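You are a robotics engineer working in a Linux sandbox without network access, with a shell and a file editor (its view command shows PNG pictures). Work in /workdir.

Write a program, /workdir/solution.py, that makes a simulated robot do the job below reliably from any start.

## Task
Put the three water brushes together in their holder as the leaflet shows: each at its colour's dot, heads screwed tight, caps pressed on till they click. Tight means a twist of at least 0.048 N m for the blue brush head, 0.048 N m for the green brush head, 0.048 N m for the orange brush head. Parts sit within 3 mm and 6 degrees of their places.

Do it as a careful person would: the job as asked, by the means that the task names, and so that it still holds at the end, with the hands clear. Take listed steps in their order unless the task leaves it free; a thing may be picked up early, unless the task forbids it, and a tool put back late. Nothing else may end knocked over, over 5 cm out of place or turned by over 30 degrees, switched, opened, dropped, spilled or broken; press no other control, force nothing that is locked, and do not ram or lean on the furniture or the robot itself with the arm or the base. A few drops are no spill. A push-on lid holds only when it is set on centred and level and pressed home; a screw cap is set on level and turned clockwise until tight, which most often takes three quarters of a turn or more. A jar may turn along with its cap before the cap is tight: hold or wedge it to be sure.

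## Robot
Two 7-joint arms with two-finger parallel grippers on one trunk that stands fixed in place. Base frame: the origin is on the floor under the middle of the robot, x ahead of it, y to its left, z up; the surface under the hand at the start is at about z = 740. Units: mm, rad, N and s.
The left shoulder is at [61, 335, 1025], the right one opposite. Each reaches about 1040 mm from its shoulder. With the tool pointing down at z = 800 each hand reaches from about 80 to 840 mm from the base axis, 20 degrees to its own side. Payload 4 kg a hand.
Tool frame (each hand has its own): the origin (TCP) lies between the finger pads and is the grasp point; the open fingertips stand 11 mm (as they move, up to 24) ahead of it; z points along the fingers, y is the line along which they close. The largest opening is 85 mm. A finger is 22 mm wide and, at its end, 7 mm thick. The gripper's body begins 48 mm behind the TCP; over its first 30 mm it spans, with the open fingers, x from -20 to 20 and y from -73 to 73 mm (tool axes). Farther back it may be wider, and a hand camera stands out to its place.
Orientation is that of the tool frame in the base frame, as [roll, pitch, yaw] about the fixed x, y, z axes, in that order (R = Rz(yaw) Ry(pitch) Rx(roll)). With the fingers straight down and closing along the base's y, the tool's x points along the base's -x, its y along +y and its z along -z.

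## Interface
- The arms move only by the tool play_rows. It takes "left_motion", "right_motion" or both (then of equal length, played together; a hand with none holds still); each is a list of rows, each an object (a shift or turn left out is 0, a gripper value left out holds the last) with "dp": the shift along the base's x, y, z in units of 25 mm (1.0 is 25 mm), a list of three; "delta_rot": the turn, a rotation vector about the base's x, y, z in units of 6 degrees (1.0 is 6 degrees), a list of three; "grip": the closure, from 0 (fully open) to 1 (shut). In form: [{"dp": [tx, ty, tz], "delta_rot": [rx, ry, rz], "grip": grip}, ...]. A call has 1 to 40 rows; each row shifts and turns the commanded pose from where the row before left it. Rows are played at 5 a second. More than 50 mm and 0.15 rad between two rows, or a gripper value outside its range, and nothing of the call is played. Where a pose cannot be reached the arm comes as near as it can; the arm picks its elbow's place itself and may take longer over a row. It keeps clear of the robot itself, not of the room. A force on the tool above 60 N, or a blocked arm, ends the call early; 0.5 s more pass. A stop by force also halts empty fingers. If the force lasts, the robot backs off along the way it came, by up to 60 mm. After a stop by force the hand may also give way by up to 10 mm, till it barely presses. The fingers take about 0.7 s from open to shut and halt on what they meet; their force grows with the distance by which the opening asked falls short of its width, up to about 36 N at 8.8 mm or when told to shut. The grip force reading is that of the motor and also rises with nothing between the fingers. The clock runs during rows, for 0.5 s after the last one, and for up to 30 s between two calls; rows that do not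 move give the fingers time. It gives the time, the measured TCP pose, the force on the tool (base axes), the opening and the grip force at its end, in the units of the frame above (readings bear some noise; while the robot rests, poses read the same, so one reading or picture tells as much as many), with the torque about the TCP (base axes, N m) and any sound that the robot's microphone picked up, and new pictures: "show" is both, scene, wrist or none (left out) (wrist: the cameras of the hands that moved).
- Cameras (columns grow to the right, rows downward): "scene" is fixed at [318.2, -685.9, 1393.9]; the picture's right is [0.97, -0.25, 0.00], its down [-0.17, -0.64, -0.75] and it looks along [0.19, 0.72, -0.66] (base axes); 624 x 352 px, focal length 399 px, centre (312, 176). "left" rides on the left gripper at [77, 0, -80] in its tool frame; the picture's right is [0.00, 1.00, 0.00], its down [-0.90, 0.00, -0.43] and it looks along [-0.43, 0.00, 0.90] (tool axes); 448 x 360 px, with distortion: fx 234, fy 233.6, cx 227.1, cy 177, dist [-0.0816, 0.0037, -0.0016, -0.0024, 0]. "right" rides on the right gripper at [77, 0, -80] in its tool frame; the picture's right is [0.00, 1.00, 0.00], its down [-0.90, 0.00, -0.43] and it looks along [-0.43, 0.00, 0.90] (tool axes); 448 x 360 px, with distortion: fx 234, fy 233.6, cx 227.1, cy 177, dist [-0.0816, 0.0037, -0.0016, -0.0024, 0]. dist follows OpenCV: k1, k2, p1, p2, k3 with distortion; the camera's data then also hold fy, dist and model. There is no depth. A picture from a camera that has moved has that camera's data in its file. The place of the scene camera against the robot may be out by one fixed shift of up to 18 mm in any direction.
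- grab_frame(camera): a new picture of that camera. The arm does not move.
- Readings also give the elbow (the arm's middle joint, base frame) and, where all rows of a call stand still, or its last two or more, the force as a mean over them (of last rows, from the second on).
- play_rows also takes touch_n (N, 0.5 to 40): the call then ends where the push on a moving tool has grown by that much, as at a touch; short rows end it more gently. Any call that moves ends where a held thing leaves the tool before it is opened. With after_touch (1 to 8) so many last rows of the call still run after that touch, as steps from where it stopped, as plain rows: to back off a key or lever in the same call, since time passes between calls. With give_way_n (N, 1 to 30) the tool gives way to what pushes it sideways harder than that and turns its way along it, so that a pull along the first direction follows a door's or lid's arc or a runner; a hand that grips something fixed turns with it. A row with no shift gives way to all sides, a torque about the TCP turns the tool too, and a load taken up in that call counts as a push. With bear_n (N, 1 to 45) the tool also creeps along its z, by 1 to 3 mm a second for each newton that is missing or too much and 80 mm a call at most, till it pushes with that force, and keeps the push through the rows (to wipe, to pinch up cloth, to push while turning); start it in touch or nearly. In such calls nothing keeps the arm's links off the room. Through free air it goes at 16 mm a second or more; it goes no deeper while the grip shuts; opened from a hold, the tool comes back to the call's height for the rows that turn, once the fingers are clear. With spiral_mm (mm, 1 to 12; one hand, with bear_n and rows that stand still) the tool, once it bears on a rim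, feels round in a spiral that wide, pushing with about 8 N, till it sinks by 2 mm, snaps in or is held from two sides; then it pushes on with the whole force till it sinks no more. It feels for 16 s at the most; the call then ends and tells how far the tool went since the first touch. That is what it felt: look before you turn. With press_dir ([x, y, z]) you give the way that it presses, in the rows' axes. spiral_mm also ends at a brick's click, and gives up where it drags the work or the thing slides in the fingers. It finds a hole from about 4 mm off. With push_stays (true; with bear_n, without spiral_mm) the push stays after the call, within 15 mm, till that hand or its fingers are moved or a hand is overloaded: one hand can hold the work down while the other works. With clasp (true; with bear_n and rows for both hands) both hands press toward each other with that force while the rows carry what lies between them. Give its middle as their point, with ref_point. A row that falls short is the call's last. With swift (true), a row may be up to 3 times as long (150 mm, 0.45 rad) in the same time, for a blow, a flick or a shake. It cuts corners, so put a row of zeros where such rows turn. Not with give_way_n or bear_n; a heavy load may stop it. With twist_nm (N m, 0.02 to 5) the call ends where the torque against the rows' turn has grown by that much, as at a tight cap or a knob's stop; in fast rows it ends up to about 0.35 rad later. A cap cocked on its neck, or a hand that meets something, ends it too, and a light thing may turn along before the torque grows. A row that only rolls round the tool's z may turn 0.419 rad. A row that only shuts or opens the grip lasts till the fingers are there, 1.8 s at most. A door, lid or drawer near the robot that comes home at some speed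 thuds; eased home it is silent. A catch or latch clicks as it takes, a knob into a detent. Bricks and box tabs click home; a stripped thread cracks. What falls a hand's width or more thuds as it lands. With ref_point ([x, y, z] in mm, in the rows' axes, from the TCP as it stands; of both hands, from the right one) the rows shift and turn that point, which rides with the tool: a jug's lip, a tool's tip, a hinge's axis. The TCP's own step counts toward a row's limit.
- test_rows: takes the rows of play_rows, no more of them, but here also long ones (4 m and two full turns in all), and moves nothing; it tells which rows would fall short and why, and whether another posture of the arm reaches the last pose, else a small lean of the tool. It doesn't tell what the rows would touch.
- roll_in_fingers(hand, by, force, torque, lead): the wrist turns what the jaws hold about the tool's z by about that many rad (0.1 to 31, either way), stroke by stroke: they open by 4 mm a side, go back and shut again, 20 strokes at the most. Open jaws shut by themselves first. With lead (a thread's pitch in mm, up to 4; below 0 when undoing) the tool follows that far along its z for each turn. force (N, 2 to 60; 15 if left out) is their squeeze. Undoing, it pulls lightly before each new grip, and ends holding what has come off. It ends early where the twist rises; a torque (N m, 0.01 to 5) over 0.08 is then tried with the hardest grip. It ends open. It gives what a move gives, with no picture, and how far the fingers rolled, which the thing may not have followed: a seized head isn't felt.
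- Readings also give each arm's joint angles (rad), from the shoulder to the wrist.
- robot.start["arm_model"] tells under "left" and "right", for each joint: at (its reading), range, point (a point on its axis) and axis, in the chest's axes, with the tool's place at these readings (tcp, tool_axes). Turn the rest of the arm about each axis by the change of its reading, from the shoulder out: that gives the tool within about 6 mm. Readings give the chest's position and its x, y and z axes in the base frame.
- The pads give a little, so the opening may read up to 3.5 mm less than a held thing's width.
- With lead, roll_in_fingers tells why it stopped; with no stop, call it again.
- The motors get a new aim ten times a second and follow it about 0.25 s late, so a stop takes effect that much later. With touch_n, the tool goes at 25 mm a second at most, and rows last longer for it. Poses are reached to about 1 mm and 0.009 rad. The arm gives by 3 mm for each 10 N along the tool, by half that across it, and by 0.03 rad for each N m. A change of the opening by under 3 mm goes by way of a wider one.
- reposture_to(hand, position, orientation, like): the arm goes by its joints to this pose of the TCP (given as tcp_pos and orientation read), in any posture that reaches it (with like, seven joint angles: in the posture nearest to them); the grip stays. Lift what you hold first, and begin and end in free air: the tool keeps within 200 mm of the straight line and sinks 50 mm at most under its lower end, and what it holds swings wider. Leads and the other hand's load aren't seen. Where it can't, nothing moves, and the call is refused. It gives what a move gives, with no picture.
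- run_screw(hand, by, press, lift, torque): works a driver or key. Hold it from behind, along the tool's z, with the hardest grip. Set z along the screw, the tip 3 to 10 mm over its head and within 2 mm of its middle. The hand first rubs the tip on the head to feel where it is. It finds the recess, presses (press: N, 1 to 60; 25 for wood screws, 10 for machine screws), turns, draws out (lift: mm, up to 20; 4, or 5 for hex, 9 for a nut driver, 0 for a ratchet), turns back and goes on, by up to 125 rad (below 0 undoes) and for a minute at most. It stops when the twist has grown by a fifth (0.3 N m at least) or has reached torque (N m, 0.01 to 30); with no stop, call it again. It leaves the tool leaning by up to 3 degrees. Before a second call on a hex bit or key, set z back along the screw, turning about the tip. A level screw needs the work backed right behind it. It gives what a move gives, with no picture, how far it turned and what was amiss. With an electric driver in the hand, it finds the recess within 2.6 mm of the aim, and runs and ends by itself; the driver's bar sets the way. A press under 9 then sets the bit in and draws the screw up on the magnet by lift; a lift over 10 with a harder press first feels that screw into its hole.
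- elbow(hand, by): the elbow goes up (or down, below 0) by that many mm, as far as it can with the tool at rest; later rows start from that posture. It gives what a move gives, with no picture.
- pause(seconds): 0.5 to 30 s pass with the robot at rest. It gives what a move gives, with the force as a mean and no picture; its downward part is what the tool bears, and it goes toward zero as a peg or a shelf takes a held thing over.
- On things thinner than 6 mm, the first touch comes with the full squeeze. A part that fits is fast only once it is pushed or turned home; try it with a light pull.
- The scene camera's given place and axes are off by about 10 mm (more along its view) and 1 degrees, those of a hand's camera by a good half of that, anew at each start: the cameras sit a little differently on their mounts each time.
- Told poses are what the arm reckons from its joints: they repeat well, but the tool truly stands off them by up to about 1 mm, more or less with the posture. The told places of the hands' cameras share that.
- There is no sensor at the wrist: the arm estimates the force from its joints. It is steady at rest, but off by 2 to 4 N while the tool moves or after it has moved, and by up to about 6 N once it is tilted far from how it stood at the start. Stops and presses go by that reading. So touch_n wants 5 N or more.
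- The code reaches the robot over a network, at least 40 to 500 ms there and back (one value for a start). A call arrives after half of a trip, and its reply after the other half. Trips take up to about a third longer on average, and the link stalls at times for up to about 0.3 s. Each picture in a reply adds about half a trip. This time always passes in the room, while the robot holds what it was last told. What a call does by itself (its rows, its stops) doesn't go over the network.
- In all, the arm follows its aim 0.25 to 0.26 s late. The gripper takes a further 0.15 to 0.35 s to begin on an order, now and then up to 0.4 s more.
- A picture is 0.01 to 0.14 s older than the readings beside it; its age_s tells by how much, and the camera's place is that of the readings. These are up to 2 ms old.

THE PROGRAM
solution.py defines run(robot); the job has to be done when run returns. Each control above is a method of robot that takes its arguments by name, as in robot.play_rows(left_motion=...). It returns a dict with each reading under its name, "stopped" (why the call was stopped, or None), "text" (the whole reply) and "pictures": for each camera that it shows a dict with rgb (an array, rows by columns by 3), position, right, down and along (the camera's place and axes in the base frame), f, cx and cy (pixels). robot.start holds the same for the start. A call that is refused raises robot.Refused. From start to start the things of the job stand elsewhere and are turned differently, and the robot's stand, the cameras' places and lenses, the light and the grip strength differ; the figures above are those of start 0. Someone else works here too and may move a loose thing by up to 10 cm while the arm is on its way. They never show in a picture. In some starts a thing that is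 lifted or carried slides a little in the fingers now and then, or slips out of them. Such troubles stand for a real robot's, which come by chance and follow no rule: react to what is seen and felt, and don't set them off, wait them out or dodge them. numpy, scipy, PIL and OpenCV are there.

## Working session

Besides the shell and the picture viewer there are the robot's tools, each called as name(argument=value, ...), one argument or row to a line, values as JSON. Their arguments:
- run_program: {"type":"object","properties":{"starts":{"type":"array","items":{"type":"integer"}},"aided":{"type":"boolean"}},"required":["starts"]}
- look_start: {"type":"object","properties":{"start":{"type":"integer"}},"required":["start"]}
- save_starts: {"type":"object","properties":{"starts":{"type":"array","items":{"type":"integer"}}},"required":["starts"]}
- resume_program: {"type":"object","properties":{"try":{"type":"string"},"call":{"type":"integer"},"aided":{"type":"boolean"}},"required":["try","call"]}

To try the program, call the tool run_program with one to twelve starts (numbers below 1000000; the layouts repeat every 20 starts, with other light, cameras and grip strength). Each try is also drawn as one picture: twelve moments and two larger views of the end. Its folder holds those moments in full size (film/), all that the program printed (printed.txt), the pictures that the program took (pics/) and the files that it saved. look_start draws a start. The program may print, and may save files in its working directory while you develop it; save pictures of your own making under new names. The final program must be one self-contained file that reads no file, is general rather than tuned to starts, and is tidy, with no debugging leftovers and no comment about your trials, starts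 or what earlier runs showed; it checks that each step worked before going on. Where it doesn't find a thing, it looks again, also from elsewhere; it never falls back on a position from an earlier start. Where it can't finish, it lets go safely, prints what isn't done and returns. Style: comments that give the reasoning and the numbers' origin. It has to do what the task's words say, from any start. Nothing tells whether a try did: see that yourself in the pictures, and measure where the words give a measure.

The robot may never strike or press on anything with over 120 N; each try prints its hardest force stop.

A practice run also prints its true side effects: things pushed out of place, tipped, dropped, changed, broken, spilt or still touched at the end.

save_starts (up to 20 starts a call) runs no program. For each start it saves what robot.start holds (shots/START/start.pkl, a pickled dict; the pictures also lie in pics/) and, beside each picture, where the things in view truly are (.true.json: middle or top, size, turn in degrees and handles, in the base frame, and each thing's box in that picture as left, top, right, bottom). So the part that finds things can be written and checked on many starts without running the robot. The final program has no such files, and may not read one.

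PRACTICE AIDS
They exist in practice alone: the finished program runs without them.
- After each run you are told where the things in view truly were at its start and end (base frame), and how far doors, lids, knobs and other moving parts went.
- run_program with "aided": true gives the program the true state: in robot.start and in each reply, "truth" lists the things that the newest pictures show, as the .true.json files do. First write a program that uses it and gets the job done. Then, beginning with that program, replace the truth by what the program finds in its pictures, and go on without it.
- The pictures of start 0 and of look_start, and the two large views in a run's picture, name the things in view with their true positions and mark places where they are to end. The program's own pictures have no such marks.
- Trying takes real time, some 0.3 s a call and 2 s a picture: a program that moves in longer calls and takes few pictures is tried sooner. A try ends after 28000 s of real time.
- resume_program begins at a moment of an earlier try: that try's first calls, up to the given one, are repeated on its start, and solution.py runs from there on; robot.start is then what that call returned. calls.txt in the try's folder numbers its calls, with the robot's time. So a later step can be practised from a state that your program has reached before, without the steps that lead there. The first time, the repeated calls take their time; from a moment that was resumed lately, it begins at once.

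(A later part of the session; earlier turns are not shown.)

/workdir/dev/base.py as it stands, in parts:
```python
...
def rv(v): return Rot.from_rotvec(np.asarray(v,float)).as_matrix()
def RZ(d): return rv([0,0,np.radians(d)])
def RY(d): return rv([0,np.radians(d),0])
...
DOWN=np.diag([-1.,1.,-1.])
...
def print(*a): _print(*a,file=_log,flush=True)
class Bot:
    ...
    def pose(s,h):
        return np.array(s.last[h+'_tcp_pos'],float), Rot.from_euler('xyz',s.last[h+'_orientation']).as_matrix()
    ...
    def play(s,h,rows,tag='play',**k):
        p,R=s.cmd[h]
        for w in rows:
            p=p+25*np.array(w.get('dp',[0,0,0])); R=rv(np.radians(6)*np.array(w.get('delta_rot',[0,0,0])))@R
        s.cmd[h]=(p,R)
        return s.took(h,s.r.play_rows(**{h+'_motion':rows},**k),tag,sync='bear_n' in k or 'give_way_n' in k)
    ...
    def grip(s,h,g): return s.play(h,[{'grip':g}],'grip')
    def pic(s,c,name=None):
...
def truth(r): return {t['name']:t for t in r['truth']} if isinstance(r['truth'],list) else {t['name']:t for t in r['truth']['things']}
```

```bash
cd /workdir; d=$(ls -d runs/* | tail -1); cat $d/log.txt | grep -v '^go\|^grip' | sed 's/ae \[[^]]*\]//; s/ right \[[^]]*\]//; s/T \[[^]]*\]//' | cut -c1-200
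```

```text
roll 15 0.03 -> [434.9  30.7 880.4]  F [1.2, 1.1, -0.6]  w 22.9 0.0 t 423.2 
    !! fingers rolled: 6.248 strokes: 6 stopped: the twist at the wrist rose to the torque asked for
   head [435.0, 31.0, 882.0] -107.0 0 barrel [435.0, 31.0, 815.0] -103.0 0 rel 356.0
roll 15 0.05 -> [435.3  30.4 880.2]  F [0.3, 0.4, -0.1]  w 22.9 0.1 t 436.7 
    !! fingers rolled: 0.035 strokes: 2 stopped: the twist at the wrist rose to the torque asked for
   head [435.0, 31.0, 882.0] -115.0 0 barrel [435.0, 31.0, 815.0] -104.0 0 rel 349.0
roll 15 0.07 -> [435.   30.3 880.3]  F [-0.1, 1.1, 1.0]  w 22.9 0.0 t 450.7 
    !! fingers rolled: 0.035 strokes: 2 stopped: the twist at the wrist rose to the torque asked for
   head [435.0, 30.0, 882.0] -118.0 0 barrel [435.0, 31.0, 815.0] -104.0 0 rel 346.0
play -> [435.1  30.8 980.1]  F [0.7, 1.0, 0.5]  w 22.9 0.1 t 456.3
roll 15 0.08 -> [434.6 -28.5 884.3]  F [-0.4, 0.8, 0.4]  w 22.9 0.0 t 481.2 
    !! fingers rolled: 0.209 strokes: 2 stopped: the twist at the wrist rose to the torque asked for
   head [435.0, -29.0, 882.0] 97.0 0 barrel [435.0, -29.0, 815.0] -104.0 0 rel 201.0
roll 15 0.1 -> [435.  -28.4 884.3]  F [1.1, 1.2, 2.3]  w 23.7 0.0 t 495.0 
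    !! fingers rolled: 0.157 strokes: 2 stopped: the twist at the wrist rose to the torque asked for
   head [435.0, -29.0, 882.0] 97.0 0 barrel [435.0, -29.0, 815.0] -104.0 0 rel 201.0
roll 15 0.13 -> [435.5 -28.3 884.6]  F [0.1, 0.9, 0.7]  w 22.9 0.0 t 509.3 
    !! fingers rolled: 0.314 strokes: 2 stopped: the twist at the wrist rose to the torque asked for
   head [435.0, -29.0, 882.0] 97.0 0 barrel [435.0, -29.0, 815.0] -104.0 0 rel 201.0
roll 15 0.17 -> [435.8 -28.3 884.7]  F [0.4, 0.9, 2.1]  w 22.9 0.0 t 523.3 
    !! fingers rolled: 0.14 strokes: 2 stopped: the twist at the wrist rose to the torque asked for
   head [435.0, -29.0, 882.0] 97.0 0 barrel [435.0, -29.0, 815.0] -104.0 0 rel 201.0
roll 15 0.22 -> [435.7 -28.3 884.6]  F [0.7, 0.8, -0.3]  w 22.9 0.2 t 543.4 
    !! fingers rolled: 0.367 strokes: 2 stopped: the twist at the wrist rose to the torque asked for
   head [435.0, -29.0, 882.0] 98.0 0 barrel [435.0, -29.0, 815.0] -103.0 0 rel 201.0
roll 15 0.3 -> [435.3 -28.3 884.8]  F [0.1, 0.6, 1.3]  w 22.9 0.0 t 570.6 
    !! fingers rolled: 2.007 strokes: 3
   head [435.0, -29.0, 882.0] 106.0 0 barrel [435.0, -29.0, 815.0] -95.0 0 rel 201.0
roll 15 0.45 -> [435.4 -28.2 885.1]  F [-0.3, 1.4, 0.1]  w 22.9 0.1 t 596.0 
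    !! fingers rolled: 2.007 strokes: 3
   head [435.0, -29.0, 882.0] 101.0 0 barrel [435.0, -29.0, 815.0] -100.0 0 rel 201.0
play -> [434.8 -28.4 980.1]  F [1.5, 1.1, 0.3]  w 22.9 0.1 t 601.6
   TRUE blue brush cap ([436.0, 32.0, 934.0], -54.0, 0, [913.0, 955.0])
    !! stopped in row 16 (right hand): the force on the tool changed by as much as was asked; the commanded pose now lies on the row's line, as far along as the tool got
   TRUE blue brush cap ([435.0, 31.0, 896.0], -53.0, 0, [875.0, 917.0])
play -> [434.4  31.2 911.3]  F [0.1, 1.3, 4.8]  w 14.1 36.3 t 631.0
play -> [434.3  31.3 911. ]  F [0.1, 1.0, 8.1]  w 14.1 36.9 t 632.3
play -> [434.7  31.5 910.9]  F [-0.1, 1.1, 9.6]  w 14.1 37.2 t 633.6
play -> [434.4  31.1 910.1]  F [0.2, 0.7, 9.7]  w 14.1 36.8 t 635.0 
    !! heard: snap
play -> [434.6  31.1 910. ]  F [-0.1, 0.7, 13.0]  w 14.1 36.4 t 636.3
play -> [434.6  31.1 910. ]  F [0.0, 0.7, 14.6]  w 14.1 36.4 t 637.7
play -> [434.7  31.1 909.9]  F [-0.4, 0.4, 18.3]  w 14.1 36.3 t 639.0
play -> [434.8  31.1 909.9]  F [-0.5, 0.3, 20.1]  w 14.1 36.7 t 640.4
play -> [434.9  31.1 909.8]  F [-0.9, 0.0, 23.5]  w 14.1 36.5 t 641.7
play -> [435.1  31.2 909.8]  F [-1.0, -0.2, 25.4]  w 14.1 37.0 t 643.0
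play -> [435.4  31.3 909.7]  F [-1.5, 0.0, 28.9]  w 14.1 36.9 t 644.4
play -> [435.2  31.3 909.6]  F [-1.2, 0.0, 30.4]  w 14.1 37.3 t 645.7
   TRUE blue brush cap ([436.0, 32.0, 895.0], -53.0, 0, [874.0, 916.0])
   head [436.0, 32.0, 881.0] -117.0 0 barrel [436.0, 31.0, 815.0] -103.0 0 rel 346.0
play -> [436.2  31.5 909.1]  F [-0.9, 0.1, 33.4]  w 14.1 37.2 t 647.8
   TRUE blue brush cap ([437.0, 32.0, 894.0], -52.0, 0, [873.0, 916.0])
play -> [433.5  30.8 979.8]  F [-0.2, 1.8, 0.7]  w 29.6 0.1 t 653.4 
    !! right hand out of reach, approached as far as the arm can: row 1 (row 1: joint 6, 7 at its end (1 is at the shoulder); short by 1.0 mm and 0.367 rad)
   TRUE blue brush cap ([436.0, 31.0, 895.0], -52.0, 0, [874.0, 916.0])
   head [436.0, 31.0, 882.0] -116.0 0 barrel [436.0, 31.0, 815.0] -102.0 0 rel 346.0
   TRUE green brush cap ([437.0, -29.0, 935.0], -100.0, 0, [914.0, 956.0])
    !! stopped in row 16 (right hand): the force on the tool changed by as much as was asked; the commanded pose now lies on the row's line, as far along as the tool got
   TRUE green brush cap ([438.0, -28.0, 896.0], -100.0, 0, [875.0, 917.0])
play -> [438.6 -28.5 911.3]  F [0.4, 0.4, 4.2]  w 13.7 36.8 t 675.9
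play -> [438.8 -28.4 911.1]  F [0.4, 0.4, 6.3]  w 13.7 36.9 t 677.2
play -> [439.2 -28.1 911. ]  F [0.4, 0.4, 7.9]  w 13.7 37.2 t 678.6
play -> [438.6 -28.3 909.8]  F [-0.5, 0.4, 10.3]  w 13.7 37.1 t 679.9 
    !! heard: snap
play -> [438.8 -28.2 909.8]  F [-0.9, 0.2, 12.1]  w 13.7 36.8 t 681.3
play -> [438.8 -28.5 909.7]  F [-1.0, 0.4, 15.6]  w 13.7 36.7 t 682.6
play -> [439.1 -28.3 909.9]  F [-1.5, -0.1, 17.5]  w 13.7 37.2 t 683.9
play -> [438.9 -28.2 909.8]  F [-1.3, -0.1, 19.1]  w 13.7 36.7 t 685.2
play -> [439.4 -28.4 909.7]  F [-1.8, -0.3, 22.7]  w 13.7 37.0 t 686.6
play -> [439.6 -28.3 909.7]  F [-2.0, -0.3, 24.8]  w 13.7 36.5 t 687.9
play -> [440.4 -28.3 909.6]  F [-2.2, -0.7, 28.1]  w 13.7 36.8 t 689.2
play -> [440.4 -28.3 909.5]  F [-1.8, -0.4, 30.2]  w 13.7 36.2 t 690.6
   TRUE green brush cap ([440.0, -28.0, 894.0], -100.0, 1, [873.0, 916.0])
   head [441.0, -28.0, 881.0] 105.0 3 barrel [437.0, -29.0, 815.0] -96.0 3 rel 201.0
play -> [440.9 -28.2 909.4]  F [-1.4, -0.5, 33.6]  w 13.7 37.4 t 692.7
   TRUE green brush cap ([441.0, -28.0, 894.0], -100.0, 1, [873.0, 916.0])
play -> [441.1 -28.1 909.4]  F [-0.8, 0.0, 30.2]  w 13.7 36.7 t 694.9
play -> [440.5 -28.2 909.4]  F [0.0, 0.1, 28.0]  w 13.7 36.9 t 696.3
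play -> [440.7 -28.2 909.5]  F [-0.2, 0.1, 24.1]  w 13.7 36.3 t 697.6
play -> [440.6 -28.2 909.5]  F [-0.2, 0.1, 22.6]  w 13.7 37.2 t 699.0
play -> [440.3 -28.3 909.4]  F [-0.1, 0.3, 18.7]  w 13.7 36.8 t 700.3
play -> [439.9 -28.4 909.4]  F [0.3, 0.7, 16.7]  w 13.7 36.9 t 701.6
play -> [440.  -28.5 909.5]  F [0.1, 1.1, 13.3]  w 13.7 36.8 t 703.0
play -> [439.9 -28.6 909.5]  F [0.3, 1.3, 11.3]  w 13.7 36.7 t 704.3
play -> [439.4 -29.  909.5]  F [0.2, 1.2, 7.8]  w 13.7 36.8 t 705.6
play -> [438.9 -29.2 909.6]  F [0.4, 1.3, 6.0]  w 13.7 36.6 t 707.0
   TRUE green brush cap ([439.0, -29.0, 895.0], -100.0, 2, [874.0, 916.0])
   head [439.0, -29.0, 882.0] 107.0 2 barrel [436.0, -29.0, 815.0] -94.0 2 rel 201.0
play -> [439.4 -29.5 909.8]  F [-0.3, 1.3, 1.9]  w 13.7 37.5 t 709.9 
    !! stopped in row 7 (right hand): the force on the tool changed by as much as was asked; the commanded pose now lies on the row's line, as far along as the tool got
play -> [438.8 -29.1 979.3]  F [0.2, 1.0, 0.5]  w 29.6 0.1 t 716.5
   TRUE green brush cap ([435.0, -29.0, 895.0], -100.0, 0, [874.0, 916.0])
   head [435.0, -29.0, 882.0] 108.0 0 barrel [435.0, -29.0, 815.0] -93.0 0 rel 201.0
```

```bash
cd /workdir; cat > dev/e6.py <<'EOF'
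def ori(psi,a=0): return RZ(psi)@RY(a)@DOWN
def run(robot):
    b=Bot(robot); T=truth(robot.start); b.T=T
    H=np.array(T['brush holder']['centre'])+[0,0,17]
    st={'left':[0.,0.],'right':[0.,0.]}
    def go(h,p,psi=None,a=0,grip=None,tail=0,step=45,**k):
        p0,R0=b.cmd[h]; ps0,a0=st[h]
        if psi is None: psi=ps0
        p=np.array(p,float)
        n=int(max(1,np.ceil(max(np.linalg.norm(p-p0)/step,np.hypot(psi-ps0,a-a0)/8))))
        rows=[]; R=R0
        for i in range(1,n+1):
            Rn=ori(ps0+(psi-ps0)*i/n,a0+(a-a0)*i/n)
            w=Rot.from_matrix(Rn@R.T).as_rotvec(); w*=min(1,0.149/max(1e-9,np.linalg.norm(w))); R=rv(w)@R
            rows.append({'dp':list((p-p0)/n/25),'delta_rot':list(w/np.radians(6))})
            if grip is not None: rows[-1]['grip']=grip
        st[h]=[psi,a]
        return b.play(h,rows+[{}]*tail,'go',**k)
    go('right',[420,-400,1020],-40)
    for h,sg in (('left',1),('right',-1)):
        for psi,a,d in ((0,0,110),(0,-30,70),(90,0,90),(150,-25,80),(180,0,110),(45,0,60)):
            R=ori(sg*psi,a)
            go(h,H-R@[5,0,d+10],sg*psi,a,tail=1); b.pic(h,'cal_'+h)
        for dx,dy in ((-40,200),(60,260),(-20,340)):
            go(h,H+[dx,sg*dy,170],sg*30,tail=1); b.pic(h,'sur_'+h)
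        if h=='left': go(h,[420,420,1020],40)
    h='right'
    names=[c+' brush '+k for k in('head','cap') for c in('orange','green','blue')]
    for nm in names:
        t=T.get(nm)
        if t is None: continue
        c=np.array(t['centre']); go(h,[c[0],c[1],880],0,grip=0.6,tail=1); b.pic(h,'hover'); T.update(b.T); t=T[nm]
        if np.linalg.norm(np.array(t['centre'])-c)>1.5: print('MOVED',nm,c,t['centre'],t['tilt'])
        c=np.array(t['centre']); 
        if t['tilt']>10:
            for psi in (-30,-90,-150,-210,-270):
                go(h,c+[0,0,130],psi,-20); go(h,c-ori(psi,-20)@[0,0,60],psi,-20,tail=1); b.pic(h,'lying')
            go(h,c+[0,0,150],0)
            continue
        z=t['foot_top_z'][0]+(31 if 'head' in nm else 42)
        go(h,[c[0],c[1],z+65],0,tail=1); b.pic(h,'near'); T.update(b.T); t=T[nm]
        if np.linalg.norm(np.array(t['centre'])-c)>1.5: print('MOVED2',nm,c,t['centre'],t['tilt']); continue
        go(h,[c[0],c[1],z],0,tail=1); r=b.grip(h,1)
        def inh(tag):
            b.pic(h,tag); t=b.T.get(nm); p,R=b.pose(h)
            print('INHAND',nm,tag,t and (np.round(np.array(t['centre'])-p,1),t['tilt'],t['yaw']),b.last[h+'_grip_width'])
        inh('held')
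        go(h,[c[0],c[1],z+130]); go(h,H+[-60,-60,140],-20); go(h,[c[0],c[1],z+130],0); inh('back')
        if b.last[h+'_grip_width']>5: go(h,[c[0],c[1],z+15]); go(h,[c[0],c[1],z-5],step=3,touch_n=5)
        b.grip(h,0.6); go(h,[c[0],c[1],900])
EOF
cat dev/base.py dev/e6.py > solution.py
```

```text
(no output)
```

run_program(
  starts=[13,14,1,5,7,10,15,17],
  aided=true,
)

```text
start 13: the program ran to its end; ended at 164 s after 131 calls; force stops 0; side effects: none; picture: runs/008_start13/film.png
truly, at the start (base frame, mm): blue brush barrel middle [465.0, 210.0, 764.0], turned -90.0 degrees; green brush barrel middle [465.0, 280.0, 764.0], turned -90.0 degrees; orange brush barrel middle [465.0, 140.0, 764.0], turned -90.0 degrees; blue brush head middle [369.0, -360.0, 784.0], turned 116.0 degrees; blue brush cap middle [567.0, -261.0, 779.0], turned -155.0 degrees; green brush head middle [339.0, -222.0, 784.0], turned -50.0 degrees; green brush cap middle [529.0, -437.0, 747.0], turned 180.0 degrees; orange brush head middle [461.0, -310.0, 784.0], turned -50.0 degrees; orange brush cap middle [489.0, -163.0, 779.0], turned -54.0 degrees; blue painting shirt middle [750.0, -391.0, 778.0], its own corners (two of the hem, then the upper outer ends) [[728.0, -421.0, 745.0], [738.0, -363.0, 745.0], [718.0, -296.0, 745.0], [794.0, -441.0, 745.0]], the middle of its top edge [755.0, -356.0, 804.0], 18% lying open; washing basket middle [745.0, -380.0, 770.0], turned -90.0 degrees; brush holder middle [485.0, -30.0, 775.0], turned -90.0 degrees; drawing board middle [460.0, -30.0, 757.0], turned -90.0 degrees
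truly, at the end (base frame, mm): blue brush barrel middle [465.0, 210.0, 764.0], turned -90.0 degrees; green brush barrel middle [465.0, 280.0, 764.0], turned -90.0 degrees; orange brush barrel middle [465.0, 140.0, 764.0], turned -90.0 degrees; blue brush head middle [370.0, -359.0, 784.0], turned 117.0 degrees; blue brush cap middle [568.0, -261.0, 779.0], turned -105.0 degrees; green brush head middle [339.0, -222.0, 784.0], turned -50.0 degrees; green brush cap middle [454.0, -479.0, 747.0], turned 133.0 degrees; orange brush head middle [462.0, -309.0, 784.0], turned -50.0 degrees; orange brush cap middle [489.0, -164.0, 779.0], turned -54.0 degrees; blue painting shirt middle [750.0, -391.0, 778.0], its own corners (two of the hem, then the upper outer ends) [[728.0, -421.0, 745.0], [738.0, -363.0, 745.0], [718.0, -296.0, 745.0], [794.0, -441.0, 745.0]], the middle of its top edge [755.0, -356.0, 804.0], 18% lying open; washing basket middle [745.0, -380.0, 770.0], turned -90.0 degrees; brush holder middle [485.0, -30.0, 775.0], turned -90.0 degrees; drawing board middle [460.0, -30.0, 757.0], turned -90.0 degrees; water brush leaflet middle [804.0, -32.0, 873.0], turned -92.0 degrees; yellow painting shirt middle [740.0, 331.0, 778.0], its own corners (two of the hem, then the upper outer ends) [[762.0, 361.0, 745.0], [752.0, 303.0, 745.0], [772.0, 236.0, 745.0], [696.0, 381.0, 745.0]], the middle of its top edge [735.0, 296.0, 804.0], 17% lying open; washing basket middle [745.0, 320.0, 770.0], turned -90.0 degrees

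start 14: the program ran to its end; ended at 178 s after 131 calls; force stops 0; side effects: none; picture: runs/008_start14/film.png
truly, at the start (base frame, mm): blue brush barrel middle [514.0, 160.0, 764.0], turned -90.0 degrees; green brush barrel middle [514.0, 230.0, 764.0], turned -90.0 degrees; orange brush barrel middle [514.0, 90.0, 764.0], turned -90.0 degrees; blue brush head middle [505.0, -523.0, 747.0], turned 160.0 degrees; blue brush cap middle [504.0, -302.0, 779.0], turned -35.0 degrees; green brush head middle [418.0, -242.0, 784.0], turned -151.0 degrees; green brush cap middle [536.0, -370.0, 779.0], turned -109.0 degrees; orange brush head middle [448.0, -303.0, 784.0], turned 48.0 degrees; orange brush cap middle [630.0, -240.0, 779.0], turned -133.0 degrees; brush holder middle [535.0, -80.0, 775.0], turned -90.0 degrees; drawing board middle [510.0, -80.0, 757.0], turned -90.0 degrees
truly, at the end (base frame, mm): blue brush barrel middle [514.0, 160.0, 764.0], turned -90.0 degrees; green brush barrel middle [514.0, 230.0, 764.0], turned -90.0 degrees; orange brush barrel middle [514.0, 90.0, 764.0], turned -90.0 degrees; blue brush head middle [505.0, -523.0, 747.0], turned 160.0 degrees; blue brush cap middle [505.0, -302.0, 779.0], turned -36.0 degrees; green brush head middle [419.0, -242.0, 784.0], turned -151.0 degrees; green brush cap middle [537.0, -371.0, 779.0], turned -109.0 degrees; orange brush head middle [449.0, -304.0, 784.0], turned 48.0 degrees; orange brush cap middle [631.0, -242.0, 779.0], turned -134.0 degrees; brush holder middle [535.0, -80.0, 775.0], turned -90.0 degrees; drawing board middle [510.0, -80.0, 757.0], turned -90.0 degrees; blue painting shirt middle [801.0, -441.0, 778.0], its own corners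 (two of the hem, then the upper outer ends) [[778.0, -470.0, 745.0], [788.0, -412.0, 745.0], [769.0, -346.0, 745.0], [844.0, -491.0, 745.0]], the middle of its top edge [805.0, -406.0, 804.0], 18% lying open; washing basket middle [795.0, -430.0, 770.0], turned -90.0 degrees; water brush leaflet middle [805.0, -80.0, 873.0], turned -90.0 degrees

start 1: the program ran to its end; ended at 164 s after 128 calls; force stops 0; side effects: none; picture: runs/008_start1/film.png
truly, at the start (base frame, mm): blue brush barrel middle [464.0, 160.0, 764.0], turned -90.0 degrees; green brush barrel middle [464.0, 230.0, 764.0], turned -90.0 degrees; orange brush barrel middle [464.0, 90.0, 764.0], turned -90.0 degrees; blue brush head middle [370.0, -367.0, 784.0], turned -143.0 degrees; blue brush cap middle [463.0, -329.0, 779.0], turned 23.0 degrees; green brush head middle [343.0, -194.0, 784.0], turned -151.0 degrees; green brush cap middle [400.0, -398.0, 779.0], turned 79.0 degrees; orange brush head middle [351.0, -298.0, 784.0], turned 131.0 degrees; orange brush cap middle [510.0, -280.0, 779.0], turned 14.0 degrees; brush holder middle [485.0, -80.0, 775.0], turned -90.0 degrees; drawing board middle [460.0, -80.0, 757.0], turned -90.0 degrees; blue painting shirt middle [751.0, -441.0, 778.0], its own corners (two of the hem, then the upper outer ends) [[728.0, -471.0, 745.0], [738.0, -412.0, 745.0], [719.0, -346.0, 745.0], [794.0, -491.0, 745.0]], the middle of its top edge [755.0, -406.0, 804.0], 18% lying open; water brush leaflet middle [755.0, -80.0, 873.0], turned -90.0 degrees; washing basket middle [745.0, -430.0, 770.0], turned -90.0 degrees
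truly, at the end (base frame, mm): blue brush barrel middle [464.0, 160.0, 764.0], turned -90.0 degrees; green brush barrel middle [464.0, 230.0, 764.0], turned -90.0 degrees; orange brush barrel middle [464.0, 90.0, 764.0], turned -90.0 degrees; blue brush head middle [371.0, -367.0, 784.0], turned -144.0 degrees; blue brush cap middle [463.0, -329.0, 779.0], turned 23.0 degrees; green brush head middle [344.0, -193.0, 784.0], turned -152.0 degrees; green brush cap middle [400.0, -397.0, 779.0], turned 79.0 degrees; orange brush head middle [352.0, -299.0, 784.0], turned 131.0 degrees; orange brush cap middle [510.0, -280.0, 779.0], turned 14.0 degrees; brush holder middle [485.0, -80.0, 775.0], turned -90.0 degrees; drawing board middle [460.0, -80.0, 757.0], turned -90.0 degrees; blue painting shirt middle [751.0, -441.0, 778.0], its own corners (two of the hem, then the upper outer ends) [[728.0, -471.0, 745.0], [738.0, -412.0, 745.0], [719.0, -346.0, 745.0], [794.0, -491.0, 745.0]], the middle of its top edge [755.0, -406.0, 804.0], 18% lying open; washing basket middle [745.0, -430.0, 770.0], turned -90.0 degrees; water brush leaflet middle [755.0, -80.0, 873.0], turned -90.0 degrees; yellow painting shirt middle [739.0, 281.0, 778.0], its own corners (two of the hem, then the upper outer ends) [[762.0, 311.0, 745.0], [752.0, 253.0, 745.0], [772.0, 187.0, 745.0], [696.0, 332.0, 745.0]], the middle of its top edge [735.0, 246.0, 804.0], 17% lying open; washing basket middle [745.0, 270.0, 770.0], turned -90.0 degrees

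start 5: the program ran to its end; ended at 143 s after 128 calls; force stops 0; side effects: none; picture: runs/008_start5/film.png
truly, at the start (base frame, mm): blue brush barrel middle [414.0, 210.0, 764.0], turned -90.0 degrees; green brush barrel middle [414.0, 280.0, 764.0], turned -90.0 degrees; orange brush barrel middle [414.0, 140.0, 764.0], turned -90.0 degrees; blue brush head middle [362.0, -386.0, 784.0], turned 97.0 degrees; blue brush cap middle [490.0, -299.0, 779.0], turned 127.0 degrees; green brush head middle [381.0, -165.0, 784.0], turned 152.0 degrees; green brush cap middle [398.0, -418.0, 761.0], turned 48.0 degrees; orange brush head middle [326.0, -288.0, 784.0], turned -102.0 degrees; orange brush cap middle [511.0, -210.0, 779.0], turned 104.0 degrees; brush holder middle [435.0, -30.0, 775.0], turned -90.0 degrees; drawing board middle [410.0, -30.0, 757.0], turned -90.0 degrees; water brush leaflet middle [728.0, -31.0, 873.0], turned -92.0 degrees; blue painting shirt middle [701.0, -391.0, 778.0], its own corners (two of the hem, then the upper outer ends) [[678.0, -421.0, 745.0], [688.0, -362.0, 745.0], [669.0, -296.0, 745.0], [744.0, -441.0, 745.0]], the middle of its top edge [705.0, -356.0, 804.0], 18% lying open; washing basket middle [695.0, -380.0, 770.0], turned -90.0 degrees; yellow painting shirt middle [689.0, 331.0, 778.0], its own corners (two of the hem, then the upper outer ends) [[712.0, 361.0, 745.0], [702.0, 303.0, 745.0], [721.0, 237.0, 745.0], [646.0, 382.0, 745.0]], the middle of its top edge [685.0, 296.0, 804.0], 17% lying open; washing basket middle [695.0, 320.0, 770.0], turned -90.0 degrees
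truly, at the end (base frame, mm): blue brush barrel middle [414.0, 210.0, 764.0], turned -90.0 degrees; green brush barrel middle [414.0, 280.0, 764.0], turned -90.0 degrees; orange brush barrel middle [414.0, 140.0, 764.0], turned -90.0 degrees; blue brush head middle [362.0, -386.0, 784.0], turned 97.0 degrees; blue brush cap middle [491.0, -298.0, 779.0], turned 127.0 degrees; green brush head middle [381.0, -165.0, 784.0], turned 152.0 degrees; green brush cap middle [399.0, -420.0, 761.0], turned 47.0 degrees; orange brush head middle [326.0, -289.0, 784.0], turned -102.0 degrees; orange brush cap middle [511.0, -210.0, 779.0], turned 104.0 degrees; blue painting shirt middle [701.0, -391.0, 778.0], its own corners (two of the hem, then the upper outer ends) [[678.0, -421.0, 745.0], [688.0, -362.0, 745.0], [669.0, -296.0, 745.0], [744.0, -441.0, 745.0]], the middle of its top edge [705.0, -356.0, 804.0], 18% lying open; washing basket middle [695.0, -380.0, 770.0], turned -90.0 degrees; brush holder middle [435.0, -30.0, 775.0], turned -90.0 degrees; drawing board middle [410.0, -30.0, 757.0], turned -90.0 degrees; water brush leaflet middle [728.0, -31.0, 873.0], turned -92.0 degrees; yellow painting shirt middle [689.0, 331.0, 778.0], its own corners (two of the hem, then the upper outer ends) [[712.0, 361.0, 745.0], [702.0, 303.0, 745.0], [721.0, 237.0, 745.0], [646.0, 382.0, 745.0]], the middle of its top edge [685.0, 296.0, 804.0], 17% lying open; washing basket middle [695.0, 320.0, 770.0], turned -90.0 degrees

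start 7: the program ran to its end; ended at 180 s after 128 calls; force stops 0; side effects: none; picture: runs/008_start7/film.png
truly, at the start (base frame, mm): blue brush barrel middle [514.0, 210.0, 764.0], turned -90.0 degrees; green brush barrel middle [514.0, 280.0, 764.0], turned -90.0 degrees; orange brush barrel middle [514.0, 140.0, 764.0], turned -90.0 degrees; blue brush head middle [387.0, -301.0, 784.0], turned -95.0 degrees; blue brush cap middle [610.0, -225.0, 779.0], turned -88.0 degrees; green brush head middle [478.0, -98.0, 784.0], turned -128.0 degrees; green brush cap middle [500.0, -285.0, 779.0], turned 69.0 degrees; orange brush head middle [431.0, -227.0, 784.0], turned -161.0 degrees; orange brush cap middle [638.0, -194.0, 779.0], turned 22.0 degrees; brush holder middle [535.0, -30.0, 775.0], turned -90.0 degrees; drawing board middle [510.0, -30.0, 757.0], turned -90.0 degrees
truly, at the end (base frame, mm): blue brush barrel middle [514.0, 210.0, 764.0], turned -90.0 degrees; green brush barrel middle [514.0, 280.0, 764.0], turned -90.0 degrees; orange brush barrel middle [514.0, 140.0, 764.0], turned -90.0 degrees; blue brush head middle [387.0, -302.0, 784.0], turned -96.0 degrees; blue brush cap middle [609.0, -226.0, 779.0], turned -76.0 degrees; green brush head middle [478.0, -98.0, 784.0], turned -128.0 degrees; green brush cap middle [500.0, -286.0, 779.0], turned 69.0 degrees; orange brush head middle [431.0, -229.0, 784.0], turned -162.0 degrees; orange brush cap middle [638.0, -194.0, 779.0], turned 22.0 degrees; brush holder middle [535.0, -30.0, 775.0], turned -90.0 degrees; drawing board middle [510.0, -30.0, 757.0], turned -90.0 degrees; blue painting shirt middle [801.0, -391.0, 778.0], its own corners (two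 of the hem, then the upper outer ends) [[778.0, -420.0, 745.0], [788.0, -362.0, 745.0], [769.0, -296.0, 745.0], [844.0, -441.0, 745.0]], the middle of its top edge [805.0, -356.0, 804.0], 18% lying open; washing basket middle [795.0, -380.0, 770.0], turned -90.0 degrees; water brush leaflet middle [816.0, -31.0, 873.0], turned -89.0 degrees

start 10: the program ran to its end; ended at 138 s after 128 calls; force stops 0; side effects: none; picture: runs/008_start10/film.png
truly, at the start (base frame, mm): blue brush barrel middle [415.0, 360.0, 764.0], turned -90.0 degrees; green brush barrel middle [415.0, 430.0, 764.0], turned -90.0 degrees; orange brush barrel middle [415.0, 290.0, 764.0], turned -90.0 degrees; blue brush head middle [283.0, -137.0, 784.0], turned -65.0 degrees; blue brush cap middle [410.0, -52.0, 779.0], turned -79.0 degrees; green brush head middle [339.0, 35.0, 784.0], turned 135.0 degrees; green brush cap middle [419.0, -150.0, 779.0], turned 147.0 degrees; orange brush head middle [279.0, -30.0, 784.0], turned -91.0 degrees; orange brush cap middle [488.0, -2.0, 779.0], turned 16.0 degrees; brush holder middle [435.0, 120.0, 775.0], turned -90.0 degrees; drawing board middle [410.0, 120.0, 757.0], turned -90.0 degrees; yellow painting shirt middle [690.0, 481.0, 778.0], its own corners (two of the hem, then the upper outer ends) [[712.0, 511.0, 745.0], [702.0, 453.0, 745.0], [722.0, 386.0, 745.0], [646.0, 531.0, 745.0]], the middle of its top edge [685.0, 446.0, 804.0], 17% lying open; washing basket middle [695.0, 470.0, 770.0], turned -90.0 degrees; water brush leaflet middle [721.0, 122.0, 873.0], turned -88.0 degrees; blue painting shirt middle [700.0, -241.0, 778.0], its own corners (two of the hem, then the upper outer ends) [[678.0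, -271.0, 745.0], [688.0, -213.0, 745.0], [668.0, -146.0, 745.0], [744.0, -291.0, 745.0]], the middle of its top edge [705.0, -206.0, 804.0], 18% lying open; washing basket middle [695.0, -230.0, 770.0], turned -90.0 degrees
truly, at the end (base frame, mm): blue brush barrel middle [415.0, 360.0, 764.0], turned -90.0 degrees; green brush barrel middle [415.0, 430.0, 764.0], turned -90.0 degrees; orange brush barrel middle [415.0, 290.0, 764.0], turned -90.0 degrees; blue brush head middle [283.0, -138.0, 784.0], turned -65.0 degrees; blue brush cap middle [411.0, -52.0, 779.0], turned -79.0 degrees; green brush head middle [339.0, 34.0, 784.0], turned 135.0 degrees; green brush cap middle [419.0, -150.0, 779.0], turned 147.0 degrees; orange brush head middle [280.0, -29.0, 784.0], turned -92.0 degrees; orange brush cap middle [489.0, -2.0, 779.0], turned 16.0 degrees; brush holder middle [435.0, 120.0, 775.0], turned -90.0 degrees; drawing board middle [410.0, 120.0, 757.0], turned -90.0 degrees; water brush leaflet middle [721.0, 122.0, 873.0], turned -88.0 degrees; washing basket middle [695.0, -230.0, 770.0], turned -90.0 degrees; blue painting shirt middle [700.0, -241.0, 778.0], its own corners (two of the hem, then the upper outer ends) [[678.0, -271.0, 745.0], [688.0, -213.0, 745.0], [668.0, -146.0, 745.0], [744.0, -291.0, 745.0]], the middle of its top edge [705.0, -206.0, 804.0], 18% lying open; yellow painting shirt middle [690.0, 481.0, 778.0], its own corners (two of the hem, then the upper outer ends) [[712.0, 511.0, 745.0], [702.0, 453.0, 745.0], [722.0, 386.0, 745.0], [646.0, 531.0, 745.0]], the middle of its top edge [685.0, 446.0, 804.0], 17% lying open; washing basket middle [695.0, 470.0, 770.0], turned -90.0 degrees

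start 15: the program ran to its end; ended at 155 s after 128 calls; force stops 0; side effects: none; picture: runs/008_start15/film.png
truly, at the start (base frame, mm): blue brush barrel middle [565.0, 160.0, 764.0], turned -90.0 degrees; green brush barrel middle [565.0, 230.0, 764.0], turned -90.0 degrees; orange brush barrel middle [565.0, 90.0, 764.0], turned -90.0 degrees; blue brush head middle [536.0, -449.0, 784.0], turned -113.0 degrees; blue brush cap middle [688.0, -362.0, 779.0], turned -62.0 degrees; green brush head middle [525.0, -221.0, 784.0], turned 39.0 degrees; green brush cap middle [697.0, -404.0, 779.0], turned 56.0 degrees; orange brush head middle [483.0, -353.0, 784.0], turned 159.0 degrees; orange brush cap middle [673.0, -207.0, 779.0], turned 177.0 degrees; brush holder middle [585.0, -80.0, 775.0], turned -90.0 degrees; drawing board middle [560.0, -80.0, 757.0], turned -90.0 degrees; blue painting shirt middle [850.0, -441.0, 778.0], its own corners (two of the hem, then the upper outer ends) [[828.0, -471.0, 745.0], [838.0, -413.0, 745.0], [818.0, -346.0, 745.0], [894.0, -491.0, 745.0]], the middle of its top edge [855.0, -406.0, 804.0], 18% lying open; washing basket middle [845.0, -430.0, 770.0], turned -90.0 degrees
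truly, at the end (base frame, mm): blue brush barrel middle [565.0, 160.0, 764.0], turned -90.0 degrees; green brush barrel middle [565.0, 230.0, 764.0], turned -90.0 degrees; orange brush barrel middle [565.0, 90.0, 764.0], turned -90.0 degrees; blue brush head middle [536.0, -448.0, 784.0], turned -113.0 degrees; blue brush cap middle [688.0, -362.0, 779.0], turned -62.0 degrees; green brush head middle [525.0, -221.0, 784.0], turned 34.0 degrees; green brush cap middle [698.0, -404.0, 779.0], turned 54.0 degrees; orange brush head middle [483.0, -354.0, 784.0], turned 160.0 degrees; orange brush cap middle [673.0, -206.0, 779.0], turned 176.0 degrees; blue painting shirt middle [850.0, -441.0, 778.0], its own corners (two of the hem, then the upper outer ends) [[828.0, -471.0, 745.0], [838.0, -413.0, 745.0], [818.0, -346.0, 745.0], [894.0, -491.0, 745.0]], the middle of its top edge [855.0, -406.0, 804.0], 18% lying open; washing basket middle [845.0, -430.0, 770.0], turned -90.0 degrees; brush holder middle [585.0, -80.0, 775.0], turned -90.0 degrees; drawing board middle [560.0, -80.0, 757.0], turned -90.0 degrees; water brush leaflet middle [879.0, -75.0, 873.0], turned -90.0 degrees

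start 17: the program ran to its end; ended at 158 s after 128 calls; force stops 0; side effects: none; picture: runs/008_start17/film.png
truly, at the start (base frame, mm): blue brush barrel middle [514.0, 360.0, 764.0], turned -90.0 degrees; green brush barrel middle [514.0, 430.0, 764.0], turned -90.0 degrees; orange brush barrel middle [514.0, 290.0, 764.0], turned -90.0 degrees; blue brush head middle [467.0, -221.0, 784.0], turned -132.0 degrees; blue brush cap middle [603.0, -98.0, 779.0], turned 54.0 degrees; green brush head middle [368.0, -79.0, 784.0], turned -87.0 degrees; green brush cap middle [540.0, -191.0, 779.0], turned 46.0 degrees; orange brush head middle [498.0, -153.0, 784.0], turned 38.0 degrees; orange brush cap middle [521.0, 9.0, 779.0], turned -17.0 degrees; yellow painting shirt middle [789.0, 481.0, 778.0], its own corners (two of the hem, then the upper outer ends) [[812.0, 511.0, 745.0], [802.0, 453.0, 745.0], [821.0, 387.0, 745.0], [746.0, 532.0, 745.0]], the middle of its top edge [785.0, 446.0, 804.0], 17% lying open; brush holder middle [535.0, 120.0, 775.0], turned -90.0 degrees; washing basket middle [795.0, 470.0, 770.0], turned -90.0 degrees; drawing board middle [510.0, 120.0, 757.0], turned -90.0 degrees; water brush leaflet middle [819.0, 117.0, 873.0], turned -92.0 degrees
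truly, at the end (base frame, mm): blue brush barrel middle [514.0, 360.0, 764.0], turned -90.0 degrees; green brush barrel middle [514.0, 430.0, 764.0], turned -90.0 degrees; orange brush barrel middle [514.0, 290.0, 764.0], turned -90.0 degrees; blue brush head middle [467.0, -222.0, 784.0], turned -128.0 degrees; blue brush cap middle [603.0, -97.0, 779.0], turned 50.0 degrees; green brush head middle [369.0, -79.0, 784.0], turned -78.0 degrees; green brush cap middle [540.0, -192.0, 779.0], turned 45.0 degrees; orange brush head middle [498.0, -152.0, 784.0], turned 38.0 degrees; orange brush cap middle [520.0, 9.0, 779.0], turned -16.0 degrees; brush holder middle [535.0, 121.0, 775.0], turned -90.0 degrees; blue painting shirt middle [801.0, -241.0, 778.0], its own corners (two of the hem, then the upper outer ends) [[778.0, -270.0, 745.0], [788.0, -212.0, 745.0], [768.0, -146.0, 745.0], [844.0, -291.0, 745.0]], the middle of its top edge [805.0, -206.0, 804.0], 18% lying open; washing basket middle [795.0, -230.0, 770.0], turned -90.0 degrees; drawing board middle [510.0, 120.0, 757.0], turned -90.0 degrees; water brush leaflet middle [819.0, 117.0, 873.0], turned -92.0 degrees; yellow painting shirt middle [789.0, 481.0, 778.0], its own corners (two of the hem, then the upper outer ends) [[812.0, 511.0, 745.0], [802.0, 453.0, 745.0], [821.0, 387.0, 745.0], [746.0, 532.0, 745.0]], the middle of its top edge [785.0, 446.0, 804.0], 17% lying open
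```

```bash
cd /workdir; for d in $(ls -d runs/* | tail -8); do echo $d; grep -h 'MOVED\|INHAND\|!!' $d/log.txt | grep -v 'changed by as much' | sed 's/array//; s/ brush//' | cut -c1-170; done
```

```text
runs/008_start1
    !! left hand out of reach, approached as far as the arm can: row 8 (row 8: joint 6 at its end (1 is at the shoulder); short by 5.0 mm and 0.105 rad)
    !! right hand out of reach, approached as far as the arm can: row 4 (row 4: joint 7 at its end (1 is at the shoulder); short by 4.0 mm and 0.14 rad)
    !! right hand out of reach, approached as far as the arm can: row 1 (row 1: joint 7 at its end (1 is at the shoulder); short by 7.0 mm and 0.14 rad)
    !! right hand out of reach, approached as far as the arm can: row 1 (row 1: joint 7 at its end (1 is at the shoulder); short by 9.0 mm and 0.157 rad)
    !! right hand out of reach, approached as far as the arm can: row 1 (row 1: joint 7 at its end (1 is at the shoulder); short by 2.0 mm and 0.157 rad)
INHAND orange head held (([ 0.6, -0.2, -4.9]), 0, 131.0) 14.8
INHAND orange head back (([ 0.8,  0.2, -4.3]), 0, 131.0) 14.8
INHAND green head held (([ 0.6, -0.6, -5.3]), 0, -152.0) 14.8
INHAND green head back (([ 0.9,  0.6, -6. ]), 0, -152.0) 14.8
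INHAND blue head held (([ 0.7, -0.5, -5.2]), 0, -144.0) 14.8
INHAND blue head back (([ 0.8,  0.2, -4.9]), 0, -144.0) 14.8
INHAND orange cap held (([ -0.3,   0.1, -20.9]), 0, 14.0) 13.5
INHAND orange cap back (([ -0.2,   0.4, -20.4]), 0, 14.0) 13.5
INHAND green cap held (([  0.6,  -0.4, -20.8]), 0, 79.0) 13.5
INHAND green cap back (([  1. ,   0.2, -21. ]), 0, 79.0) 13.5
INHAND blue cap held (([  0.2,  -0.5, -21.2]), 0, 23.0) 14.0
INHAND blue cap back (([ -0.3,   0.1, -21.5]), 0, 23.0) 14.0
runs/008_start10
    !! right hand out of reach, approached as far as the arm can: row 8 (row 8: joint 6 at its end (1 is at the shoulder); short by 3.0 mm and 0.052 rad)
INHAND orange head held (([ 0.9,  0.3, -5.6]), 1, -91.0) 14.7
INHAND orange head back (([ 1. , -0.5, -5.4]), 1, -91.0) 14.7
INHAND green head held (([-0.9,  0.2, -4.4]), 1, 135.0) 14.7
INHAND green head back (([-0.5, -0.7, -4.3]), 1, 135.0) 14.7
INHAND blue head held (([-0.3, -0.1, -4.8]), 0, -65.0) 14.7
INHAND blue head back (([-0.2,  0.3, -5.1]), 0, -65.0) 14.7
INHAND orange cap held (([  0.3,  -0.4, -21.5]), 0, 16.0) 13.5
INHAND orange cap back (([  1.1,   0.2, -21.4]), 0, 16.0) 13.5
INHAND green cap held (([ -0.4,  -0.1, -20.9]), 0, 147.0) 14.1
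INHAND green cap back (([ -0.4,  -0.3, -20.9]), 0, 147.0) 14.1
INHAND blue cap held (([ -0.4,  -0.1, -20.6]), 0, -79.0) 13.5
INHAND blue cap back (([ -0.4,   0.5, -20.2]), 0, -79.0) 13.5
runs/008_start13
    !! right hand out of reach, approached as far as the arm can: row 3 (row 3: joint 7 at its end (1 is at the shoulder); short by 3.0 mm and 0.122 rad)
    !! right hand out of reach, approached as far as the arm can: row 1 (row 1: joint 7 at its end (1 is at the shoulder); short by 7.0 mm and 0.157 rad)
    !! right hand out of reach, approached as far as the arm can: row 1 (row 1: joint 7 at its end (1 is at the shoulder); short by 10.0 mm and 0.157 rad)
    !! right hand out of reach, approached as far as the arm can: row 1 (row 1: joint 7 at its end (1 is at the shoulder); short by 2.0 mm and 0.157 rad)
INHAND orange head held (([ 0.5, -0.2, -5.5]), 0, -50.0) 14.7
INHAND orange head back (([ 0.8, -0.1, -5. ]), 0, -50.0) 14.7
INHAND green head held (([ 0.8, -0.7, -5.1]), 1, -51.0) 14.7
INHAND green head back (([ 0.4, -0.3, -4.8]), 1, -50.0) 14.7
INHAND blue head held (([ 0.2, -0.1, -4.7]), 0, 116.0) 14.7
INHAND blue head back (([ 0.2,  0.4, -5. ]), 0, 116.0) 14.7
INHAND orange cap held (([ -0.4,  -0.1, -21.8]), 0, -54.0) 14.1
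INHAND orange cap back (([ -0.6,  -0.2, -22.4]), 0, -54.0) 14.1
    !! right hand out of reach, approached as far as the arm can: row 6 (row 6: joint 7 at its end (1 is at the shoulder); short by 8.0 mm and 0.122 rad)
    !! right hand out of reach, approached as far as the arm can: row 1 (row 1: joint 7 at its end (1 is at the shoulder); short by 23.0 mm and 0.157 rad)
    !! right hand out of reach, approached as far as the arm can: row 1 (row 1: joint 7 at its end (1 is at the shoulder); short by 4.0 mm and 0.157 rad)
    !! right hand out of reach, approached as far as the arm can: row 1 (row 1: joint 7 at its end (1 is at the shoulder); short by 25.0 mm and 0.157 rad)
    !! right hand out of reach, approached as far as the arm can: row 1 (row 1: joint 7 at its end (1 is at the shoulder); short by 4.0 mm and 0.157 rad)
    !! right hand out of reach, approached as far as the arm can: row 1 (row 1: joint 7 at its end (1 is at the shoulder); short by 26.0 mm and 0.157 rad)
    !! right hand out of reach, approached as far as the arm can: row 1 (row 1: joint 7 at its end (1 is at the shoulder); short by 4.0 mm and 0.157 rad)
INHAND blue cap held (([ -1.3,  -1. , -22.1]), 5, -155.0) 13.6
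INHAND blue cap back (([  0.4,  -1. , -21.4]), 1, -105.0) 13.6
runs/008_start14
    !! left hand out of reach, approached as far as the arm can: row 6 (row 6: the arm is stretched; short by 4.0 mm and 0.122 rad)
    !! left hand out of reach, approached as far as the arm can: row 2 (row 2: joint 4, 6 at its end (1 is at the shoulder); short by 8.0 mm and 0.157 rad)
INHAND orange head held (([ 1.2, -0.4, -6.5]), 0, 48.0) 14.8
INHAND orange head back (([ 1.8,  0.1, -7. ]), 0, 48.0) 14.8
INHAND green head held (([ 0.4, -0.5, -4.7]), 1, -151.0) 14.8
INHAND green head back (([ 0. , -0.9, -5. ]), 1, -151.0) 14.8
INHAND orange cap held (([  0.4,  -0.2, -22.6]), 0, -134.0) 13.7
INHAND orange cap back (([  1.2,  -0.5, -22.7]), 0, -134.0) 13.7
INHAND green cap held (([ -0.1,  -0.7, -21.1]), 0, -109.0) 13.7
INHAND green cap back (([ -0.9,  -0.3, -21.3]), 0, -109.0) 13.7
INHAND blue cap held (([  1.1,  -0.2, -20.9]), 0, -36.0) 14.0
INHAND blue cap back (([  1.4,  -0.9, -20.3]), 0, -36.0) 14.0
runs/008_start15
    !! left hand out of reach, approached as far as the arm can: row 4 (row 4: joint 4 at its end (1 is at the shoulder); short by 4.0 mm and 0.105 rad)
    !! left hand out of reach, approached as far as the arm can: row 1 (row 1: joint 4 at its end (1 is at the shoulder); short by 5.0 mm and 0.122 rad)
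    !! right hand out of reach, approached as far as the arm can: row 3 (row 3: joint 7 at its end (1 is at the shoulder); short by 2.0 mm and 0.07 rad)
    !! right hand out of reach, approached as far as the arm can: row 1 (row 1: joint 7 at its end (1 is at the shoulder); short by 7.0 mm and 0.157 rad)
    !! right hand out of reach, approached as far as the arm can: row 1 (row 1: joint 7 at its end (1 is at the shoulder); short by 10.0 mm and 0.157 rad)
    !! right hand out of reach, approached as far as the arm can: row 1 (row 1: joint 7 at its end (1 is at the shoulder); short by 2.0 mm and 0.157 rad)
INHAND orange head held (([ 0.6, -0.3, -5.5]), 0, 159.0) 14.8
INHAND orange head back (([ 1.2, -0.3, -5.1]), 1, 160.0) 14.8
INHAND green head held (([-0.2,  0.2, -5.2]), 0, 39.0) 14.8
INHAND green head back (([-1. , -0.4, -4.1]), 0, 35.0) 14.8
INHAND blue head held (([ 0.5,  0. , -5.1]), 0, -113.0) 14.8
INHAND blue head back (([-0.1, -0.1, -5.7]), 0, -113.0) 14.8
INHAND orange cap held (([  0.6,  -0.1, -20.4]), 0, 176.0) 14.0
INHAND orange cap back (([ -0.1,  -0.4, -19.9]), 0, 176.0) 14.0
INHAND green cap held (([  0.2,  -0.5, -19.6]), 0, 56.0) 14.0
INHAND green cap back (([  0.2,  -0.4, -19.2]), 0, 54.0) 14.0
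INHAND blue cap held (([  0.3,  -0.2, -21.1]), 0, -62.0) 14.0
INHAND blue cap back (([  0. ,   0.3, -21. ]), 0, -62.0) 14.0
runs/008_start17
    !! left hand out of reach, approached as far as the arm can: row 4 (row 4: joint 7 at its end (1 is at the shoulder); short by 2.0 mm and 0.052 rad)
    !! left hand out of reach, approached as far as the arm can: row 1 (row 1: joint 7 at its end (1 is at the shoulder); short by 6.0 mm and 0.157 rad)
    !! left hand out of reach, approached as far as the arm can: row 1 (row 1: joint 7 at its end (1 is at the shoulder); short by 9.0 mm and 0.157 rad)
    !! left hand out of reach, approached as far as the arm can: row 1 (row 1: joint 7 at its end (1 is at the shoulder); short by 2.0 mm and 0.157 rad)
    !! right hand out of reach, approached as far as the arm can: row 2 (row 2: the arm would meet the other arm; short by 4.0 mm and 0.035 rad)
    !! right hand out of reach, approached as far as the arm can: row 1 (row 1: the arm would meet the other arm; short by 1.0 mm and 0.157 rad)
    !! right hand out of reach, approached as far as the arm can: row 9 (row 9: joint 4 at its end (1 is at the shoulder); short by 4.0 mm and 0.087 rad)
    !! right hand out of reach, approached as far as the arm can: row 1 (row 1: joint 4 at its end (1 is at the shoulder); short by 6.0 mm and 0.087 rad)
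INHAND orange head held (([ 0.7, -0.5, -4.8]), 0, 38.0) 14.8
INHAND orange head back (([ 0.9, -0.5, -5.1]), 0, 38.0) 14.8
INHAND green head held (([ 0.2,  0. , -5. ]), 1, -87.0) 14.8
INHAND green head back (([ 0.4,  0.5, -5.5]), 1, -78.0) 14.8
INHAND blue head held (([ 0.7, -0.5, -4.7]), 0, -132.0) 14.8
INHAND blue head back (([ 0.6, -0.8, -4.7]), 0, -128.0) 14.8
INHAND orange cap held (([ -0.8,   0.7, -29.9]), 1, -15.0) 13.7
INHAND orange cap back (([ -0.7,  -1. , -30.6]), 1, -16.0) 13.7
INHAND green cap held (([  0.3,  -0.1, -20.9]), 0, 45.0) 13.7
INHAND green cap back (([  0.4,  -0.4, -20.8]), 0, 45.0) 13.7
INHAND blue cap held (([  0.2,   0. , -21.3]), 0, 54.0) 14.0
INHAND blue cap back (([  0.4,  -0.3, -21.1]), 0, 50.0) 13.7
runs/008_start5
INHAND orange head held (([ 0.1,  0. , -6.8]), 0, -102.0) 14.8
INHAND orange head back (([ 0.1, -0.4, -7.2]), 0, -102.0) 14.8
INHAND green head held (([ 0.4,  0. , -5.1]), 0, 152.0) 14.8
INHAND green head back (([ 0.9,  0. , -5.6]), 0, 152.0) 14.8
INHAND blue head held (([-0.2, -0.4, -4.5]), 1, 97.0) 14.8
INHAND blue head back (([-0.5,  0.3, -4.3]), 1, 97.0) 14.8
INHAND orange cap held (([  0.3,  -0.5, -21.1]), 0, 104.0) 13.6
INHAND orange cap back (([  0.1,   0.5, -21.1]), 0, 104.0) 13.6
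INHAND green cap held (([ -0.4,   0.5, -21.3]), 0, 47.0) 13.6
INHAND green cap back (([  0. ,  -0.1, -21.6]), 0, 47.0) 13.6
INHAND blue cap held (([  0.8,  -0.4, -20.9]), 0, 128.0) 14.0
INHAND blue cap back (([  1.1,   0.3, -20.8]), 0, 127.0) 14.0
runs/008_start7
    !! left hand out of reach, approached as far as the arm can: row 8 (row 8: joint 6 at its end (1 is at the shoulder); short by 4.0 mm and 0.122 rad)
INHAND orange head held (([ 3. , -0.2, -6.8]), 0, -162.0) 14.7
INHAND orange head back (([ 3.2, -0.9, -7.3]), 1, -162.0) 14.7
INHAND green head held (([ 0. , -0.7, -4.7]), 0, -128.0) 14.7
INHAND green head back (([ 0.5, -0.1, -4.5]), 1, -128.0) 14.7
INHAND blue head held (([ 0.2, -1. , -5.5]), 0, -96.0) 14.7
INHAND blue head back (([-0.2, -1.2, -5.3]), 0, -96.0) 14.7
INHAND orange cap held (([ -0.8,  -1. , -21.1]), 0, 22.0) 14.1
INHAND orange cap back (([ -1.7,  -0.9, -21.1]), 0, 22.0) 14.1
INHAND green cap held (([  0.5,  -0.7, -21.1]), 0, 69.0) 13.6
INHAND green cap back (([  0.6,  -0.3, -20.6]), 0, 69.0) 13.6
INHAND blue cap held (([ -0.1,  -1.1, -20.5]), 0, -88.0) 14.1
INHAND blue cap back (([  0.2,  -0.5, -36.8]), 3, -76.0) 14.1
```

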